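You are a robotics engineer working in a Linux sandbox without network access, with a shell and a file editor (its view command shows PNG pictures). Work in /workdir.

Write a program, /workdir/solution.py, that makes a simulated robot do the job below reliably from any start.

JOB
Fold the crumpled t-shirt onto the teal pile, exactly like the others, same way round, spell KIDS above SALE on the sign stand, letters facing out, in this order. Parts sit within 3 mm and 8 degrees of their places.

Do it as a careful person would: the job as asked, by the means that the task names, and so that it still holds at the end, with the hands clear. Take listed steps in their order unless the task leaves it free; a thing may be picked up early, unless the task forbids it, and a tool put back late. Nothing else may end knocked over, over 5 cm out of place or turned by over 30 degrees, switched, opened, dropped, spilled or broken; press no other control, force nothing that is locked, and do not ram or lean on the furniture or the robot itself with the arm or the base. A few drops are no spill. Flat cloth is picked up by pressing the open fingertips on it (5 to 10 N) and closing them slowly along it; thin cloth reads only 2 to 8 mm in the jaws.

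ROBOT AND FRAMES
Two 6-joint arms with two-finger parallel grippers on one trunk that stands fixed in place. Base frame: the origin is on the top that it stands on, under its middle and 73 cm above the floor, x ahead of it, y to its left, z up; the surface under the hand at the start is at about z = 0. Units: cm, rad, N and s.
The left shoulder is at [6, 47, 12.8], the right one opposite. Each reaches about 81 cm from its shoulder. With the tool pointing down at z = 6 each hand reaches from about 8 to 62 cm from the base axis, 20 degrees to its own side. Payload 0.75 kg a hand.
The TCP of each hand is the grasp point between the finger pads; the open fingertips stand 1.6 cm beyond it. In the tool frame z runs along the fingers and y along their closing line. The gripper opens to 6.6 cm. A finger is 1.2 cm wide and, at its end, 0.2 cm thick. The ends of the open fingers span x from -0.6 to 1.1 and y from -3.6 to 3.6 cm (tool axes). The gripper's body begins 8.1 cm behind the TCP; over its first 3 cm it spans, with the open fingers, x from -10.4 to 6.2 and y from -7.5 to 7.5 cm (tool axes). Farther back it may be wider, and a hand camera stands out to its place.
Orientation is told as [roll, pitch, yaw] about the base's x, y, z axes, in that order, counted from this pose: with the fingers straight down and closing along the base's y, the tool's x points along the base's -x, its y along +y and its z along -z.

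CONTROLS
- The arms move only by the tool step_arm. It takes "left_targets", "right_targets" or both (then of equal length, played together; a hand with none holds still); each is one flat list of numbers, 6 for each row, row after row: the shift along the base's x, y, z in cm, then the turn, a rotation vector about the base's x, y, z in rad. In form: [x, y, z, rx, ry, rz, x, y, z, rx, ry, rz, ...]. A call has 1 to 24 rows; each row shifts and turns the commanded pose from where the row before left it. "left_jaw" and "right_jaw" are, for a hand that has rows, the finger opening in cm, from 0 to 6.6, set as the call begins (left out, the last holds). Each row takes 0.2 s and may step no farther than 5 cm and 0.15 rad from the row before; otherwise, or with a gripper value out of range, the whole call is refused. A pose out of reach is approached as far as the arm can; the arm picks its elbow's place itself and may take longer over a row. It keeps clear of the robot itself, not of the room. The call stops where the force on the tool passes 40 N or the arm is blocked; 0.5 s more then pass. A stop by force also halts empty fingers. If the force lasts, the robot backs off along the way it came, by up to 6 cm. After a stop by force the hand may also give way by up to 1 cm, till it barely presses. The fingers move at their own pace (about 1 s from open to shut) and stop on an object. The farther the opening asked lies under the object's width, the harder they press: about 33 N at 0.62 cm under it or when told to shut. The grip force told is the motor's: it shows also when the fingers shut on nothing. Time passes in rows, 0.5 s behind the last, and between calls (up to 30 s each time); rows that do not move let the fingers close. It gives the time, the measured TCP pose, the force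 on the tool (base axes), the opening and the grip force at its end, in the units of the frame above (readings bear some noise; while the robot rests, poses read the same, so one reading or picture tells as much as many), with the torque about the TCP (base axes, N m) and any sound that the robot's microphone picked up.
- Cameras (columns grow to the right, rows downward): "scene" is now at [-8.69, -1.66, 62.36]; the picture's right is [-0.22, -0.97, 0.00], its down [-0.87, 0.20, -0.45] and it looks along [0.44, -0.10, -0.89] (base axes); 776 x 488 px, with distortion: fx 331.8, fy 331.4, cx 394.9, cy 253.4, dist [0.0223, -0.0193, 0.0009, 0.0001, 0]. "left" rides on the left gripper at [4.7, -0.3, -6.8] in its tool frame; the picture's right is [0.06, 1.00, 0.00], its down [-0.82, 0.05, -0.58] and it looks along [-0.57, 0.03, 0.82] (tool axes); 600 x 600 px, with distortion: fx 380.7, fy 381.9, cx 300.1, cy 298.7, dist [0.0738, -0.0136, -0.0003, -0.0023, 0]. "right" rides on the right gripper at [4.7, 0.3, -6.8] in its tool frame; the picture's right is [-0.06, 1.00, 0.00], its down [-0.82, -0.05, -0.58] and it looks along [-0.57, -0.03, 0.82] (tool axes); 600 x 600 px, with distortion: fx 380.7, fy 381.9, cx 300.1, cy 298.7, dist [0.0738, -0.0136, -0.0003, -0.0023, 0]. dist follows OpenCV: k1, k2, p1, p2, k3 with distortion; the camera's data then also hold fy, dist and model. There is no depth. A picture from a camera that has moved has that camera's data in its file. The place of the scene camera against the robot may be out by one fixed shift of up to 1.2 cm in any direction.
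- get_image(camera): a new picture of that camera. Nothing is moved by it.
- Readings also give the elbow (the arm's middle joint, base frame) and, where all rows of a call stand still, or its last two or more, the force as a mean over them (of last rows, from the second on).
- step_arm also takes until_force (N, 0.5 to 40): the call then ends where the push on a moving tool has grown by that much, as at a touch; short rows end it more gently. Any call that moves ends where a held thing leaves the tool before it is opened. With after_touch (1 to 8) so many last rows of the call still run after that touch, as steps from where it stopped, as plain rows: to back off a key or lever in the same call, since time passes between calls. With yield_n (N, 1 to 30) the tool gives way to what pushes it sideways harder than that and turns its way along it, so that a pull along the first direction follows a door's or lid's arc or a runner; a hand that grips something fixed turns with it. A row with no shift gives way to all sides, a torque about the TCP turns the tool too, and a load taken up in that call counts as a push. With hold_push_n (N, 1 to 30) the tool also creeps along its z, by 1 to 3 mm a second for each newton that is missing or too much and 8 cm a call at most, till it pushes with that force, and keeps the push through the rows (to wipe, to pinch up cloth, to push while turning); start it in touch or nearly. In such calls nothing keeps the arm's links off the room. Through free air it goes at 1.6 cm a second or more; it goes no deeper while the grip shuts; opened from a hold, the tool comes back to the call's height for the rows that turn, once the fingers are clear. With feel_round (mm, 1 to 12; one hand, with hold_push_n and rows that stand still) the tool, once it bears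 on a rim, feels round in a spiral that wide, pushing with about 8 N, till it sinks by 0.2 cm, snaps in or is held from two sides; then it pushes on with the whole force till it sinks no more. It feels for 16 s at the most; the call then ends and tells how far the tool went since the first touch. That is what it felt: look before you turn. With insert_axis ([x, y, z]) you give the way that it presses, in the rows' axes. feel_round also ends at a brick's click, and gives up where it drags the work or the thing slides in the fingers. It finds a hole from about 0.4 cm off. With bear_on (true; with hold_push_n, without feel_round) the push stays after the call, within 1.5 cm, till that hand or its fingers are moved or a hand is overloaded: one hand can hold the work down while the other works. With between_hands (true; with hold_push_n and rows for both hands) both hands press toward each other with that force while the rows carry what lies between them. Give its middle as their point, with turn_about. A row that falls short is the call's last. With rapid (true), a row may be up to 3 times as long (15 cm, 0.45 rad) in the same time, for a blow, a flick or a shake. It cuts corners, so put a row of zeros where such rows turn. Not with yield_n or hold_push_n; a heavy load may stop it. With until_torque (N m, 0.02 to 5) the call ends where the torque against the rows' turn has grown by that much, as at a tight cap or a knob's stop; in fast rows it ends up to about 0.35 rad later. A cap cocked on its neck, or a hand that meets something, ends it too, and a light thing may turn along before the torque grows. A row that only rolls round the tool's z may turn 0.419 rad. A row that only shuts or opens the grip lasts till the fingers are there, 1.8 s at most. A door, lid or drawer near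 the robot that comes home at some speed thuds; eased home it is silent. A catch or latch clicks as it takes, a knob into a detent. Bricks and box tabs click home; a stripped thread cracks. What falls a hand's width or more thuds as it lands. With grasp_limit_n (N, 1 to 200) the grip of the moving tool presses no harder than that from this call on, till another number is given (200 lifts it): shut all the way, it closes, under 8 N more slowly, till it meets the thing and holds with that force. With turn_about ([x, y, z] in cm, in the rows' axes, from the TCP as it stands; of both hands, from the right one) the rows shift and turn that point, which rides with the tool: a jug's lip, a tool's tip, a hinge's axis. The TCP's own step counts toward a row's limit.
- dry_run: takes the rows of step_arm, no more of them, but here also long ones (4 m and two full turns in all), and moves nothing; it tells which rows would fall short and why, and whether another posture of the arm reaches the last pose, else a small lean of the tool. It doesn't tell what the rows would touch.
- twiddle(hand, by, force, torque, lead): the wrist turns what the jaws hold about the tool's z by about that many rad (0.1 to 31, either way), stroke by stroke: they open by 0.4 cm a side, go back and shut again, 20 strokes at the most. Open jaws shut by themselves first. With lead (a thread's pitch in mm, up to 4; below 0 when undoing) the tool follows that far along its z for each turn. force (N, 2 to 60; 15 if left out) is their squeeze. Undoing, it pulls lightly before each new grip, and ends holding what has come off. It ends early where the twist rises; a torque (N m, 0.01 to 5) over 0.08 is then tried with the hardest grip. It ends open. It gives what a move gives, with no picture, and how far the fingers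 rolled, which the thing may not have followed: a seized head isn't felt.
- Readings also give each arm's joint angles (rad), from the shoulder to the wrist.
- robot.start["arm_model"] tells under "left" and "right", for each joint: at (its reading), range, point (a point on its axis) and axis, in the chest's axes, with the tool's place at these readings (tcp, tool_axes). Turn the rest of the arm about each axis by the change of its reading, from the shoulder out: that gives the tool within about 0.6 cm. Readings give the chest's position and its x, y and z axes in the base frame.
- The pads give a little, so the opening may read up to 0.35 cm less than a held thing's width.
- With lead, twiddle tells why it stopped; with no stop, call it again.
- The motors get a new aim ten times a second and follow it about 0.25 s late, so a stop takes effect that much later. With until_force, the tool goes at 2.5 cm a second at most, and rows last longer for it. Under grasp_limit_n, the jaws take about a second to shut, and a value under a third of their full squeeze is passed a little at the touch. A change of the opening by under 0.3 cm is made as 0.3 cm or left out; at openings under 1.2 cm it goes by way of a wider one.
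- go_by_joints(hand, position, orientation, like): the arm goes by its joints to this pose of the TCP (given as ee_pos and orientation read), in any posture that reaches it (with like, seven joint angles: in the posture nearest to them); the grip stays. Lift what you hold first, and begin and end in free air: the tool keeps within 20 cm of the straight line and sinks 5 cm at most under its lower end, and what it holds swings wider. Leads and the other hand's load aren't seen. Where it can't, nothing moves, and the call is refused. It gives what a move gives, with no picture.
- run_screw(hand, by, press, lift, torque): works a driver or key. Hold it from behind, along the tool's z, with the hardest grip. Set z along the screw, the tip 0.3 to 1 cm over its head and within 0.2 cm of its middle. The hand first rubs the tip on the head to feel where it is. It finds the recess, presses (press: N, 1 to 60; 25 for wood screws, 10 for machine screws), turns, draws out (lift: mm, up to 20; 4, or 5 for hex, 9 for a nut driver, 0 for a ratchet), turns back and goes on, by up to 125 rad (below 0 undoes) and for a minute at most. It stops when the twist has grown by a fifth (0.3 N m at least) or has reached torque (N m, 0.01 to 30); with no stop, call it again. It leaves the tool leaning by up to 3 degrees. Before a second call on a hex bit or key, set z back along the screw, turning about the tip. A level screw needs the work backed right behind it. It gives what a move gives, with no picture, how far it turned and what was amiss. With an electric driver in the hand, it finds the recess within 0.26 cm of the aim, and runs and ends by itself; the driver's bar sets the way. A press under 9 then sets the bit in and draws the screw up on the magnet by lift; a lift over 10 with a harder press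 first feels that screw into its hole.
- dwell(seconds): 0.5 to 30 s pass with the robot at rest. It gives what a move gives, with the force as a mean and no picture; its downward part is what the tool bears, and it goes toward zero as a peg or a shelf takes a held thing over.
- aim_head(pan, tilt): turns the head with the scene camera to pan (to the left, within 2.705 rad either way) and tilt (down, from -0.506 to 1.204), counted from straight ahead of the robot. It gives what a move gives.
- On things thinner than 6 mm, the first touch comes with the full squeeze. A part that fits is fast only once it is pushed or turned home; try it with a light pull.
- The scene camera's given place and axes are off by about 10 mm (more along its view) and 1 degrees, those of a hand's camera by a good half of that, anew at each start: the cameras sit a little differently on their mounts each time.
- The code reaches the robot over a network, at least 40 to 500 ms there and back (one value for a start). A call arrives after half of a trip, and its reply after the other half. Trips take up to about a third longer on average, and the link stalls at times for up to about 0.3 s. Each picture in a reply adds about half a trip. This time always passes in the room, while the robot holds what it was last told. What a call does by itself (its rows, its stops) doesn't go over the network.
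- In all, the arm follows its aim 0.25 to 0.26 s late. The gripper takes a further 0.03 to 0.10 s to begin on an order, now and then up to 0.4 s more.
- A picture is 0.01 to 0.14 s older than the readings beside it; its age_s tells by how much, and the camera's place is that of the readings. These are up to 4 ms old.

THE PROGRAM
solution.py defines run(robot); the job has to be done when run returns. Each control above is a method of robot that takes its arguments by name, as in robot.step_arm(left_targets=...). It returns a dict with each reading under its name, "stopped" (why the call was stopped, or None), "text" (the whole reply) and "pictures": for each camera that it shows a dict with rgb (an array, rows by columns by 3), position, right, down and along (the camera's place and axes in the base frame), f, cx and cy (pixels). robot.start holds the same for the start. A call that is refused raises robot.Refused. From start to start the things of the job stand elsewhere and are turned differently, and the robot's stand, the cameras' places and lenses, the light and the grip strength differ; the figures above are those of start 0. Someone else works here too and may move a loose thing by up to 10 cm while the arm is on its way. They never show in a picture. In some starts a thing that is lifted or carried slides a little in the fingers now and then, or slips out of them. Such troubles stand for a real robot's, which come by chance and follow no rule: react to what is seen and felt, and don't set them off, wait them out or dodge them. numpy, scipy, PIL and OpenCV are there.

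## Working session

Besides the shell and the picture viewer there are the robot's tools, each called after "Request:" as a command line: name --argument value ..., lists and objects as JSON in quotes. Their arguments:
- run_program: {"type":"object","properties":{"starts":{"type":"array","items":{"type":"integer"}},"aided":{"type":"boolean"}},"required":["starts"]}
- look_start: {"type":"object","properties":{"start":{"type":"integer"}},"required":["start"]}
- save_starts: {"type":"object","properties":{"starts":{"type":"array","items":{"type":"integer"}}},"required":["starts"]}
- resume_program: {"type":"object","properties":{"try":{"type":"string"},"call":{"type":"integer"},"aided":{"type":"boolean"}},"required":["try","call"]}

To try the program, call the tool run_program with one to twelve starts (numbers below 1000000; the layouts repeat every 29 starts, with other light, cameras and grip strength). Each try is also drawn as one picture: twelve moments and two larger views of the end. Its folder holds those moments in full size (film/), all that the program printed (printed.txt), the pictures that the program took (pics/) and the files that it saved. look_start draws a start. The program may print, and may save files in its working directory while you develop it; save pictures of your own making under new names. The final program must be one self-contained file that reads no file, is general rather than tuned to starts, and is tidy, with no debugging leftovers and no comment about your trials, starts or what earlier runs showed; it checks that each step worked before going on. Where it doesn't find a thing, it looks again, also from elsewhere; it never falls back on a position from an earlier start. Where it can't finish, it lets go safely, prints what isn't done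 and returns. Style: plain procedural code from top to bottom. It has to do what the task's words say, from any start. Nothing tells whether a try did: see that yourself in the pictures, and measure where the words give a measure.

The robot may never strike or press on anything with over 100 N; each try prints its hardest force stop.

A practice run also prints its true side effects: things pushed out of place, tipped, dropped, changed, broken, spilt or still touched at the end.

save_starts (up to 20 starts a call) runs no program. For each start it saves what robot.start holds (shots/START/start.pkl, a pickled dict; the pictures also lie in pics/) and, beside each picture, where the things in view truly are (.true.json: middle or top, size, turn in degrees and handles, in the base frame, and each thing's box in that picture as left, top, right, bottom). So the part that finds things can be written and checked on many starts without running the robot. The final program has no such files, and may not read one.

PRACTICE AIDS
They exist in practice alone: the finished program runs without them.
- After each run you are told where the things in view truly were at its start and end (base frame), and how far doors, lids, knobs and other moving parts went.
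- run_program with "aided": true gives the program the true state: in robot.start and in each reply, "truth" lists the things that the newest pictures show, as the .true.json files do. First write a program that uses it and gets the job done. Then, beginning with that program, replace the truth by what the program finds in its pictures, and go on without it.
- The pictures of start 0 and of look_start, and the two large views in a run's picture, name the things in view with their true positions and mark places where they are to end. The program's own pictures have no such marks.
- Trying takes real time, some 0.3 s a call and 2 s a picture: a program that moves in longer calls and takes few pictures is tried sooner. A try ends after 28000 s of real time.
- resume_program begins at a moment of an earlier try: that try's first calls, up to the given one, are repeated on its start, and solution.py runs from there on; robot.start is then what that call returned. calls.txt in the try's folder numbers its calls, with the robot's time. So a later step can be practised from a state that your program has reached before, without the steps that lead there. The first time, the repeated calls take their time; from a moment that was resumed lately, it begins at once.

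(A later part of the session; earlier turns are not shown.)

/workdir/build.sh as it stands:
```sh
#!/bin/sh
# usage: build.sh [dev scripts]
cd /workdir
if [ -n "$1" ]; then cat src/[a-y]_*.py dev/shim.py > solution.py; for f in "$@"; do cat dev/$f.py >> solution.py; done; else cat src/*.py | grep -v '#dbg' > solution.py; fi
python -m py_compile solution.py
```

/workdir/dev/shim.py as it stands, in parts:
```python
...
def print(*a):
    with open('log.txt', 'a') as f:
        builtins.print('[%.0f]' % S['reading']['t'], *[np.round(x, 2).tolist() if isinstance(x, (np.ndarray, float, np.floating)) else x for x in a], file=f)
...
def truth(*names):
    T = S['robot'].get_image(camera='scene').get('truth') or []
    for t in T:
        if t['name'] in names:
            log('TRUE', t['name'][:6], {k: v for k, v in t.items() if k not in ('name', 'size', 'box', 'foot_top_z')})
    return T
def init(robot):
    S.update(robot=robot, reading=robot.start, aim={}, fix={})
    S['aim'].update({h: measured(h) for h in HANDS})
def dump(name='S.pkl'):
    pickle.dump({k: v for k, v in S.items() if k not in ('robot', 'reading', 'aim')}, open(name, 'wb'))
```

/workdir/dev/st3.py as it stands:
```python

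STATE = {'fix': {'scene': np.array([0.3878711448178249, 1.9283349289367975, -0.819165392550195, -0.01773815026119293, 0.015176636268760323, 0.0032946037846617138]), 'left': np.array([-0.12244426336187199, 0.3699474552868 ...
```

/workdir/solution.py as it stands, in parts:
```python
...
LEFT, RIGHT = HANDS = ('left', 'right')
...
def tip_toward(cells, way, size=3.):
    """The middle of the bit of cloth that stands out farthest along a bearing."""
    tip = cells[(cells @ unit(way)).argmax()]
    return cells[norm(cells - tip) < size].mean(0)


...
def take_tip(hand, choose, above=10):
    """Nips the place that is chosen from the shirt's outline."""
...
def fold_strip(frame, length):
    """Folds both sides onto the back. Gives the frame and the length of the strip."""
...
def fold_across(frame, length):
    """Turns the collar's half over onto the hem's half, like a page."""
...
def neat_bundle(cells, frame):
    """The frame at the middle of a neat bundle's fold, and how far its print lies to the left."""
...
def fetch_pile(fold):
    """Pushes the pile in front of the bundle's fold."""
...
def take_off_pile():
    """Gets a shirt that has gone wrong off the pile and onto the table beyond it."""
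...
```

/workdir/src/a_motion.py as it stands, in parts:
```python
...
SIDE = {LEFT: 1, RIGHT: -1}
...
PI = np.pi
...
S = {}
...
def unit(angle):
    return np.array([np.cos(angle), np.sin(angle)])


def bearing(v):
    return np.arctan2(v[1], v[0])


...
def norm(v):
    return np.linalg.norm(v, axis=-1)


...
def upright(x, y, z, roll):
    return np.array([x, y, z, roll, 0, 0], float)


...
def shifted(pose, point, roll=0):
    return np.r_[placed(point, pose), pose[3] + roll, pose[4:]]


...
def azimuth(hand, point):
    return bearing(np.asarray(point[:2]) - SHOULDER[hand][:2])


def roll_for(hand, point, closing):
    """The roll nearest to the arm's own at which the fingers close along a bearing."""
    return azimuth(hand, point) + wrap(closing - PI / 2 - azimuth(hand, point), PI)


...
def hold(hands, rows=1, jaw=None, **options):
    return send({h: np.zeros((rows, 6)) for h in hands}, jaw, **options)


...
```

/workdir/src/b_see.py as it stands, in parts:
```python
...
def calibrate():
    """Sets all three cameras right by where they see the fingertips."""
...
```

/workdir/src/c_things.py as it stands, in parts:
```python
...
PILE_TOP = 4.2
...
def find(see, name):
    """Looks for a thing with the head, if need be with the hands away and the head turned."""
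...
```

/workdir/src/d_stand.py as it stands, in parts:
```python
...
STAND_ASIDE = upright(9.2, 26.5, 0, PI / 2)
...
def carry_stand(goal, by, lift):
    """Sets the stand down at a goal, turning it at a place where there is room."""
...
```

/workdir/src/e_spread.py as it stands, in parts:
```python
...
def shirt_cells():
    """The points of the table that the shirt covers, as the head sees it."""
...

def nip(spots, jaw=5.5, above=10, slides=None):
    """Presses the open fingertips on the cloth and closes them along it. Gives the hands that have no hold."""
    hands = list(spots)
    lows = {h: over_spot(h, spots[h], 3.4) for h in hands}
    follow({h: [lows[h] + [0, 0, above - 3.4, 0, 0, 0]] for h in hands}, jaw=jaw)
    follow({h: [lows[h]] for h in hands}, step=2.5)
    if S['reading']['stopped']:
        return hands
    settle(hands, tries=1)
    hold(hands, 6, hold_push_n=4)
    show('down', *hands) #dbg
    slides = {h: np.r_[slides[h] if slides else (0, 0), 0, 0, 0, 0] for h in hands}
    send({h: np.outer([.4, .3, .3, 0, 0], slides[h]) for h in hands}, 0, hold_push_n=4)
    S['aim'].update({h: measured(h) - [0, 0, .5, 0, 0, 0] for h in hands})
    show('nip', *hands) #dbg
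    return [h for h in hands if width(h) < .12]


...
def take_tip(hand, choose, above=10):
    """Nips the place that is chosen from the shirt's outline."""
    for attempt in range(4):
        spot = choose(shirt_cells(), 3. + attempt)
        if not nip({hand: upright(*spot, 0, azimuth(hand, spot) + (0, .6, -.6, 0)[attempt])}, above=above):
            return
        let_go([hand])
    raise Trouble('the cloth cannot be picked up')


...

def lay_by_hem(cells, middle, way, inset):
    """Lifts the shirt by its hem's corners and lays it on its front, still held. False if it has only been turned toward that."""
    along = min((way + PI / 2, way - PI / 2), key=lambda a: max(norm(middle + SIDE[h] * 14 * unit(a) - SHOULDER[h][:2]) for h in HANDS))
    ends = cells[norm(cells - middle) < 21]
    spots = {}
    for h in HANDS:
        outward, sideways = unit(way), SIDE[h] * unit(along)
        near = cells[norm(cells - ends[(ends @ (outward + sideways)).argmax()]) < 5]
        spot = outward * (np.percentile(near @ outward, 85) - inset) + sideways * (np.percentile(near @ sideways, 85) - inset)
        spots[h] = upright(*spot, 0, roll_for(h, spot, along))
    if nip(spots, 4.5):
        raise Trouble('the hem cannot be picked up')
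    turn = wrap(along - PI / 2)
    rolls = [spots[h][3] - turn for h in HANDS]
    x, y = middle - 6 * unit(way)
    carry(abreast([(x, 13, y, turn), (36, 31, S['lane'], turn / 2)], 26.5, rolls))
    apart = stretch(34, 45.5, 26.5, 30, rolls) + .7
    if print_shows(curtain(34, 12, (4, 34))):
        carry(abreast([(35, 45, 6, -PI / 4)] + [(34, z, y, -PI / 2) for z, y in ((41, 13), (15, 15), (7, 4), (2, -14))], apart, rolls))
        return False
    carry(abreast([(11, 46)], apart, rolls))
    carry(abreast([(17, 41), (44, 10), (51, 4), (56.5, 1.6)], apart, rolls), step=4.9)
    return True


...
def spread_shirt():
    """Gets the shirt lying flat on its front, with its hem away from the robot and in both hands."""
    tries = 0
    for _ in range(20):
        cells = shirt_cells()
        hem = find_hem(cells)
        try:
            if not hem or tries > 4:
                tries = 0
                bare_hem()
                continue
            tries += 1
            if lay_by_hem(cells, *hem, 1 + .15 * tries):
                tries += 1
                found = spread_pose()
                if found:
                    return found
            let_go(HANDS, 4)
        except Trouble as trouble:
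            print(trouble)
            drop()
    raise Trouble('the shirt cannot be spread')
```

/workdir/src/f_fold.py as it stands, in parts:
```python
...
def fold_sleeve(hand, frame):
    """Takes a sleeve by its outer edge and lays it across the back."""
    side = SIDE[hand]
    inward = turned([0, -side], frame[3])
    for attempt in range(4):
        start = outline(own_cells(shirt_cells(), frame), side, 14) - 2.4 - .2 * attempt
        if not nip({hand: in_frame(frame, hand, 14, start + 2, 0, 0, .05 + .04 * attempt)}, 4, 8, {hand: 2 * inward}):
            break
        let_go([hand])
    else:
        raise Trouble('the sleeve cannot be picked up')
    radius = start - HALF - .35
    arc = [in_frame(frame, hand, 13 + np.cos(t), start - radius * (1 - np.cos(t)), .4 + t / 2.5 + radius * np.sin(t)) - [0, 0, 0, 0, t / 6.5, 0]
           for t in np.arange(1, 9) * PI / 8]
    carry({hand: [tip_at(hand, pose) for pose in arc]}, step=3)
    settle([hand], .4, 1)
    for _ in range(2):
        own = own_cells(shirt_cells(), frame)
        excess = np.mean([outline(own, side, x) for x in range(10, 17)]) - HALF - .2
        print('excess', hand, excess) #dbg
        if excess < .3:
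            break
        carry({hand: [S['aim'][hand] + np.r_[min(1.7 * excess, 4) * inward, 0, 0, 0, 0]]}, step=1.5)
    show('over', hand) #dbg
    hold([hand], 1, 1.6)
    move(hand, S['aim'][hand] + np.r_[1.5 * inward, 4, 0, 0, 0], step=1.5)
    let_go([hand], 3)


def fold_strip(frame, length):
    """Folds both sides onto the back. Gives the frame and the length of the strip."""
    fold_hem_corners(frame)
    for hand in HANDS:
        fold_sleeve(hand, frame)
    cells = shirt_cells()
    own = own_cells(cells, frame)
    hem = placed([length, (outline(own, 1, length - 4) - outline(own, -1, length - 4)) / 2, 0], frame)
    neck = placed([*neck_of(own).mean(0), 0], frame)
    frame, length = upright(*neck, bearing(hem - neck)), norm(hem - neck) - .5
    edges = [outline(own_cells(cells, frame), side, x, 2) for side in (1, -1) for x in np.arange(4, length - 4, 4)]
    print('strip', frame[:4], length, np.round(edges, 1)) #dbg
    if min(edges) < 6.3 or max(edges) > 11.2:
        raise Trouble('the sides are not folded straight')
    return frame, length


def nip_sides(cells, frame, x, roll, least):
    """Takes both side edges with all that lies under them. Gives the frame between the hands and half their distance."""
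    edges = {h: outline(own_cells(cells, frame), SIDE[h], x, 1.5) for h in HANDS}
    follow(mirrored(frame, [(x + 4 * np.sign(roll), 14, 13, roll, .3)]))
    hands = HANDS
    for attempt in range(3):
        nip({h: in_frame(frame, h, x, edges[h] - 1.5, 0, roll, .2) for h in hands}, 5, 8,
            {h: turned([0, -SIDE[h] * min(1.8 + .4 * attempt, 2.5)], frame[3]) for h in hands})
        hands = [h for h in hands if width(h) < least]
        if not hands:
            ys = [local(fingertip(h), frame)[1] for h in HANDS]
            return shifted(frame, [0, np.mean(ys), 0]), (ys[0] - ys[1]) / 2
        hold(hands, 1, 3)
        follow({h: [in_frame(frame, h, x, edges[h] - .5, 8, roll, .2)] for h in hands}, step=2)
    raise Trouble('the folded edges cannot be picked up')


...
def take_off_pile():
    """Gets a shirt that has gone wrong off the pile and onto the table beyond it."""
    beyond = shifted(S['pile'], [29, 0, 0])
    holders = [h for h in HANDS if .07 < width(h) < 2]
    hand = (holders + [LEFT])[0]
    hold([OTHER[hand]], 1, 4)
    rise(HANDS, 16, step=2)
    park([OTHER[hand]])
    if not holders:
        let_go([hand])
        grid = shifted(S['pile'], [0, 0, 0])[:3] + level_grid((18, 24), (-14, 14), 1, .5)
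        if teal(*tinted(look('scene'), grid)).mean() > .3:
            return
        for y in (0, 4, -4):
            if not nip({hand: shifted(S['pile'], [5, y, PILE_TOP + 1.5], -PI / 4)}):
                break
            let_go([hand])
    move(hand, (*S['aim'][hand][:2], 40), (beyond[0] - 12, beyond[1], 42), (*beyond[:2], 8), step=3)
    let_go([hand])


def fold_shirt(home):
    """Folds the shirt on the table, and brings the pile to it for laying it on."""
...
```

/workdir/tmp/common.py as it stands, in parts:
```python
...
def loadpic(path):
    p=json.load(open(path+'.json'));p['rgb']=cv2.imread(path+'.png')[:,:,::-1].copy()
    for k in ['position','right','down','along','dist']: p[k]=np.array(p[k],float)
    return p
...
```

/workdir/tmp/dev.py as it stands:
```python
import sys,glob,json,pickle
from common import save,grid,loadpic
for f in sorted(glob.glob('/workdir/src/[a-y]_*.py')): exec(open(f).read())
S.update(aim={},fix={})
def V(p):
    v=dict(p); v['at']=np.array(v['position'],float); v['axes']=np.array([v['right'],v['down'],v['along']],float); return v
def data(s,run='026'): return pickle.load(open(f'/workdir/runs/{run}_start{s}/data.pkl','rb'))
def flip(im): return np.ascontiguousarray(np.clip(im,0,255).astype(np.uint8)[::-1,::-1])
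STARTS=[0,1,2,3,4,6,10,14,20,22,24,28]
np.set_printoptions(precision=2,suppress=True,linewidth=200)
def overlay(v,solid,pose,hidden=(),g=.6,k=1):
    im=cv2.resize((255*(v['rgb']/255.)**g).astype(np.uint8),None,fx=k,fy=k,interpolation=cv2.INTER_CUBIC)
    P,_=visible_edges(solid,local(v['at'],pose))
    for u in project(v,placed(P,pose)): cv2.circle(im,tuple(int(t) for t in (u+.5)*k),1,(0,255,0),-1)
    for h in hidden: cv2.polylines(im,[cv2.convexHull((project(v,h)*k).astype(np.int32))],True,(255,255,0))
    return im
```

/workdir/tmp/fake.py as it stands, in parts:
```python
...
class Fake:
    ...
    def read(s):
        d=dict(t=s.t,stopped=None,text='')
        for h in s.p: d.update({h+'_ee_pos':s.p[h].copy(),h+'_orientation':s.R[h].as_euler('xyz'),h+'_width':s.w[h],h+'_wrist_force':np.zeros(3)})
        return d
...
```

View /workdir/tmp/m.png

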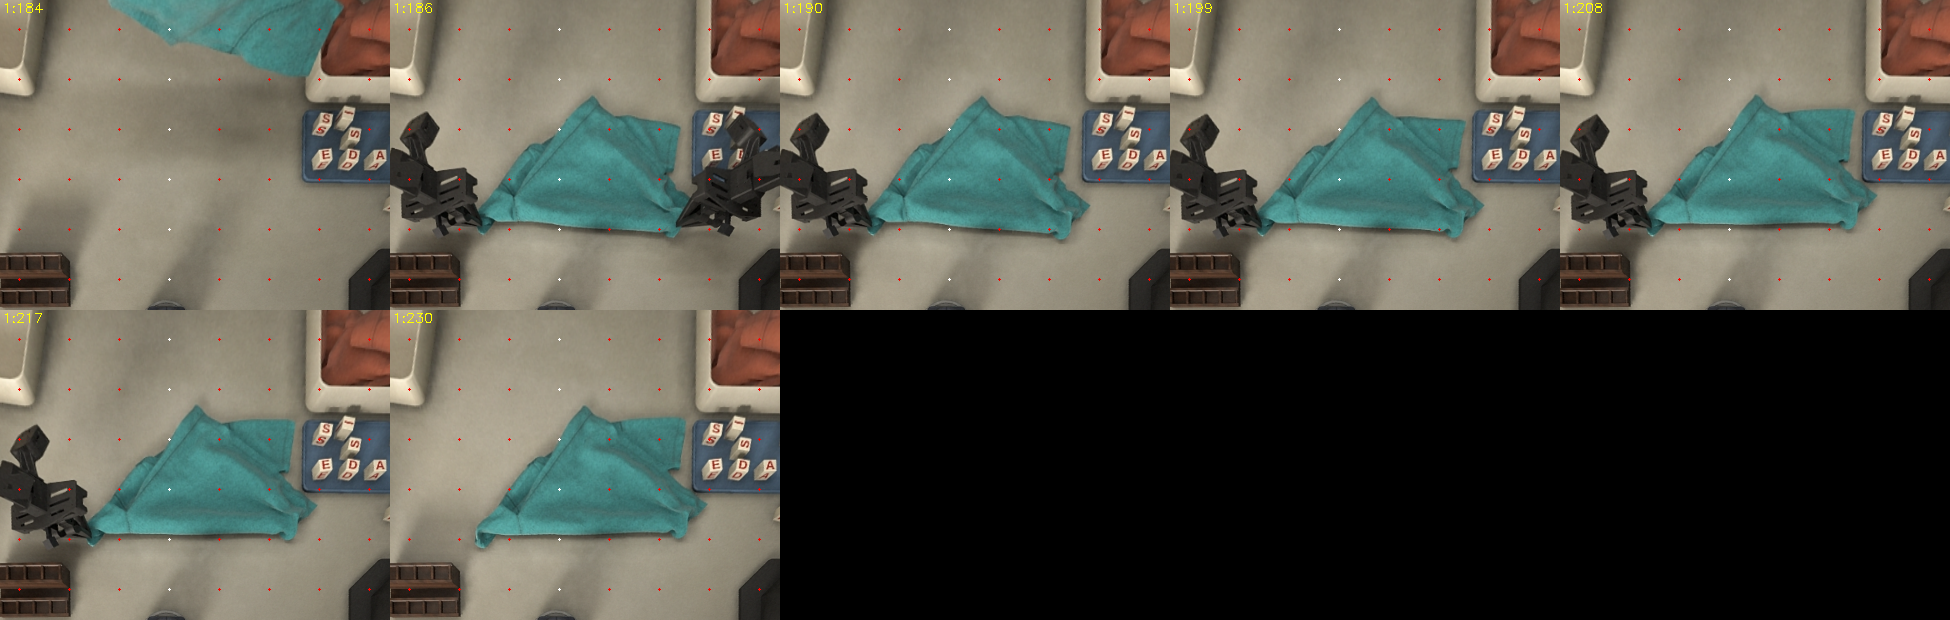

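```bash
cd /workdir && python - <<'EOF'
s=open('src/e_spread.py').read()
s=s.replace("def nip(spots, jaw=5.5, above=10, slides=None):","def nip(spots, attempt, jaw=5.5, above=10, slides=None):")
s=s.replace("""    hold(hands, 6, hold_push_n=4)
""","""    push = min(4 + 1.5 * attempt, 8)
    hold(hands, 6, hold_push_n=push)
""").replace("for h in hands}, 0, hold_push_n=4)","for h in hands}, 0, hold_push_n=push)")
s=s.replace("""        spot = choose(shirt_cells(), 3. + attempt)
        if not nip({hand: upright(*spot, 0, azimuth(hand, spot) + (0, .6, -.6, 0)[attempt])}, above=above):
            return
""","""        cells = shirt_cells()
        spot = choose(cells, 3. + attempt)
        inward = bearing(cells[norm(cells - spot) < 8].mean(0) - spot)
        roll = azimuth(hand, spot) + np.clip(roll_for(hand, spot, inward) - azimuth(hand, spot), -.4 * attempt, .4 * attempt)
        lean = .04 * attempt * unit(roll + PI / 2) * np.sign(np.sin(inward - roll))
        if not nip({hand: np.r_[spot, 0, roll, lean]}, attempt, above=above):
            return
""")
s=s.replace("def lay_by_hem(cells, middle, way, inset):","def lay_by_hem(cells, middle, way, attempt):")
s=s.replace("""    spots = {}
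    for h in HANDS:
        outward, sideways""","""    spots, inset = {}, 1.15 + .15 * attempt
    for h in HANDS:
        outward, sideways""")
s=s.replace("spots[h] = upright(*spot, 0, roll_for(h, spot, along))\n    if nip(spots, 4.5):","spots[h] = np.r_[spot, 0, roll_for(h, spot, along), -(.03 + .015 * attempt) * sideways]\n    if nip(spots, attempt + 1, 4.5):")
s=s.replace("lay_by_hem(cells, *hem, 1 + .15 * tries)","lay_by_hem(cells, *hem, tries - 1)")
open('src/e_spread.py','w').write(s)
s=open('src/f_fold.py').read()
s=s.replace(".05 + .04 * attempt)}, 4, 8,",".05 + .04 * attempt)}, attempt, 4, 8,")
s=s.replace("for h in hands}, 5, 8,\n","for h in hands}, attempt, 5, 8,\n")
s=s.replace("""        for y in (0, 4, -4):
            if not nip({hand: shifted(S['pile'], [5, y, PILE_TOP + 1.5], -PI / 4)}):""","""        for attempt, y in enumerate((0, 4, -4)):
            if not nip({hand: shifted(S['pile'], [5, y, PILE_TOP + 1.5], -SIDE[hand] * PI / 4)}, attempt, above=14):""")
open('src/f_fold.py','w').write(s)
EOF
cat > dev/r1.py <<'EOF'

def run(robot):
    init(robot)
    calibrate()
    home = S['pile'] = find(see_pile, 'the pile')
    S['lane'] = np.clip(find(see_tray, 'the tray')[:, 1].max() + 22, -4, 0)
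    print('pile', S['pile'], 'lane', S['lane'])
    dump()
    try:
        carry_stand(STAND_ASIDE, (20, 23), 5.5)
        S['until'] = 560
        fold_shirt(home)
        truth('teal t-shirt', 'folded teal t-shirt')
    except (Trouble, Late) as t:
        print('TROUBLE', repr(t))
EOF
./build.sh r1; grep -n "nip(" src/*.py; sed -n '/def over_spot/,/^def nip/p' src/e_spread.py; cat tmp/dry.py
```

```text
src/e_spread.py:54:def nip(spots, attempt, jaw=5.5, above=10, slides=None):
src/e_spread.py:132:        if not nip({hand: np.r_[spot, 0, roll, lean]}, attempt, above=above):
src/e_spread.py:209:    if nip(spots, attempt + 1, 4.5):
src/f_fold.py:41:        if not nip({hand: in_frame(frame, hand, 14, start + 2, 0, 0, .05 + .04 * attempt)}, attempt, 4, 8, {hand: 2 * inward}):
src/f_fold.py:87:        nip({h: in_frame(frame, h, x, edges[h] - 1.5, 0, roll, .2) for h in hands}, attempt, 5, 8,
src/f_fold.py:262:            if not nip({hand: shifted(S['pile'], [5, y, PILE_TOP + 1.5], -SIDE[hand] * PI / 4)}, attempt, above=14):
def over_spot(hand, spot, height):
    """The pose that points at a spot on the table, leaning only so that both fingertips still touch."""
    leans = spot[4:] + np.outer(sorted(np.linspace(-.9, .9, 37), key=abs), unit(spot[3]))
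    lean = leans[within_reach(hand, spot[:3] + [0, 0, height], leans).argmax()]
    fingers = pointing(lean)
    return np.r_[spot[:3] + fingers * height / fingers[2], spot[3], lean]


def nip(spots, attempt, jaw=5.5, above=10, slides=None):
# dry check of solution.py with a canned picture: dry.py RUN start picno
import sys,builtins
from fake import Fake,loadpic
import numpy as np
g={}; exec(open('/workdir/solution.py').read(),g)
pl=g['plan']
def chk(ways,step):
    t=pl(ways,step)
    for h in t:
        bad=[p for p in t[h] if not g['within_reach'](h,p[:3],g['reachable'](h,p)[None,4:])[0]]
        if bad: builtins.print('   BAD',h,len(bad),bad[len(bad)//2])
    return t
g['plan']=chk; g['dump']=lambda *a:0; g['truth']=lambda *a:0
g['print']=g['log']=lambda *a:builtins.print('[%.0f]'%g['S']['reading']['t'],*a)
g['show']=lambda tag,*hs:[builtins.print(tag,h,g['measured'](h)) for h in hs]
if len(sys.argv)>4: exec(sys.argv[4],g)
g['run'](Fake(loadpic(f'/workdir/runs/{sys.argv[1]}_start{sys.argv[2]}/pics/{int(sys.argv[3]):03d}_scene')))
```

```bash
cd /workdir && sed -i "s/S\['until'\] = 560/S['until'] = 520/" dev/r1.py && ./build.sh r1 && cat > tmp/t6.py <<'EOF'
import builtins,numpy as np
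from fake import Fake,loadpic
g={}; exec(open('/workdir/solution.py').read(),g); exec(open('/workdir/dev/st3.py').read(),g)
g['dump']=g['truth']=lambda *a:0
g['print']=g['log']=lambda *a:builtins.print(*a)
g['show']=lambda tag,*hs:[builtins.print(tag,h,g['measured'](h).round(2)) for h in hs]
import glob
def go(run,n,code):
    f=[f for f in glob.glob(f'/workdir/runs/{run}_start3/pics/*scene.png') if int(f.split('/')[-1].split('_')[0])==n][0]
    g['init'](Fake(loadpic(f[:-4]))); g['S'].update(g['STATE'])
    try: exec(code,g)
    except g['Trouble'] as t: print('TROUBLE',t)
F="upright(15.79,-8.26,0,.1)"
go('045',290,f"fold_across({F},41.4)")
go('045',290,f"fold_strip({F},41.4)")
go('045',310,f"c=shirt_cells(); f,b=neat_bundle(c,{F}); fetch_pile(f)")
go('046',331,"S['pile']=upright(25.7,-5.7,0,.05); take_off_pile()")
go('045',290,"take_tip(RIGHT, lambda cells, size: tip_toward(cells, -.6, size))")
go('045',290,"width=lambda h:0; take_tip(RIGHT, lambda cells, size: tip_toward(cells, -.6, size))")
go('045',290,"c=shirt_cells(); lay_by_hem(c,np.array([56,-4.]),0.,1)")
EOF
cd tmp; python t6.py 2>&1 | tail -70 | cut -c1-150
```

```text
down left [19.11  0.72  3.4  -3.04  0.02 -0.2 ]
down right [ 20.9  -17.14   3.4    3.24  -0.02   0.2 ]
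nip left [19.29 -1.07  3.4  -3.04  0.02 -0.2 ]
nip right [ 20.72 -15.35   3.4    3.24  -0.02   0.2 ]
drift 0.0
over left [58.94  5.7   4.34  0.2   0.09 -0.76]
over right [ 60.79 -13.37   4.34   0.     0.     0.77]
over left [ 31.99 -40.92   3.27   0.     0.06  -0.65]
over right [17.92 11.36  3.27 -0.   -0.06  0.65]
down left [28.85  1.85  3.4   0.1   0.   -0.05]
nip left [29.05 -0.14  3.4   0.1   0.   -0.05]
excess left 0.3257526590588153
excess left 0.3257526590588153
over left [27.48  2.79  3.07  0.1  -0.48 -0.  ]
down right [ 30.61 -15.71   3.4    0.1   -0.     0.05]
nip right [ 30.41 -13.72   3.4    0.1   -0.     0.05]
excess right 0.6224481936419839
excess right 0.6224481936419839
over right [ 29.35 -15.78   3.07   0.1   -0.48   0.  ]
strip [15.79 -8.28  0.    0.09] 40.89817695127752 [ 9.5  9.2  9.1  9.   9.   9.1  8.9  8.5  8.4 10.1  9.9  9.5  8.9  8.3  8.1  8.3  8.6  8.5]
bundle [50.21 -4.48  0.    0.09] [21.97 20.46] 0.996810072762664 0.7642623043010985 [0.81 0.58] 0.11639372235587636
sun 13.747398844544525 0.15864000830707967
touch left [27.75 19.82  3.2   1.43 -0.04 -0.27]
start left [32.45 59.42  3.2   1.58  0.   -0.27]
leg left [32.51 54.92  3.2   1.58  0.   -0.27]
leg left [32.73 38.68  3.2   1.36 -0.06 -0.26]
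leg left [28.55 21.25  3.2   1.38 -0.05 -0.27]
leg left [24.37  3.84  3.2   1.66  0.02 -0.27]
pile [32.63 45.99  0.    0.02] goal [25.32 -6.72  0.    0.09]
touch left [27.71 19.84  3.2   1.43 -0.04 -0.27]
start left [32.51 59.49  3.2   1.58  0.   -0.27]
leg left [32.55 54.99  3.2   1.58  0.   -0.27]
leg left [32.68 38.73  3.2   1.36 -0.06 -0.26]
leg left [28.5  21.27  3.2   1.38 -0.05 -0.27]
leg left [24.37  3.84  3.2   1.66  0.02 -0.27]
pile [32.63 45.99  0.    0.02] goal [25.32 -6.72  0.    0.09]
touch left [27.71 19.84  3.2   1.43 -0.04 -0.27]
start left [32.51 59.49  3.2   1.58  0.   -0.27]
leg left [32.55 54.99  3.2   1.58  0.   -0.27]
leg left [32.68 38.73  3.2   1.36 -0.06 -0.26]
leg left [28.5  21.27  3.2   1.38 -0.05 -0.27]
leg left [24.37  3.84  3.2   1.66  0.02 -0.27]
pile [32.63 45.99  0.    0.02] goal [25.32 -6.72  0.    0.09]
TROUBLE the pile cannot be fetched
down right [ 56.52 -10.04   3.4    0.63   0.28   0.21]
nip right [ 56.52 -10.04   3.4    0.63   0.28   0.21]
down right [ 56.52 -10.04   3.4    0.63   0.28   0.21]
nip right [ 56.52 -10.04   3.4    0.63   0.28   0.21]
down right [ 56.51 -10.18   3.4    1.04   0.14   0.32]
nip right [ 56.51 -10.18   3.4    1.04   0.14   0.32]
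down right [ 56.05 -10.14   3.4    1.04   0.13   0.39]
nip right [ 56.05 -10.14   3.4    1.04   0.13   0.39]
down right [55.7  -9.91  3.4   1.03  0.1   0.4 ]
nip right [55.7  -9.91  3.4   1.03  0.1   0.4 ]
TROUBLE the cloth cannot be picked up
down left [53.45  1.15  3.4   0.    0.8  -0.05]
down right [ 55.4  -10.36   3.4    0.     0.3    0.04]
nip left [53.45  1.15  3.4   0.    0.8  -0.05]
nip right [ 55.4  -10.36   3.4    0.     0.3    0.04]
TROUBLE the hem cannot be picked up
```

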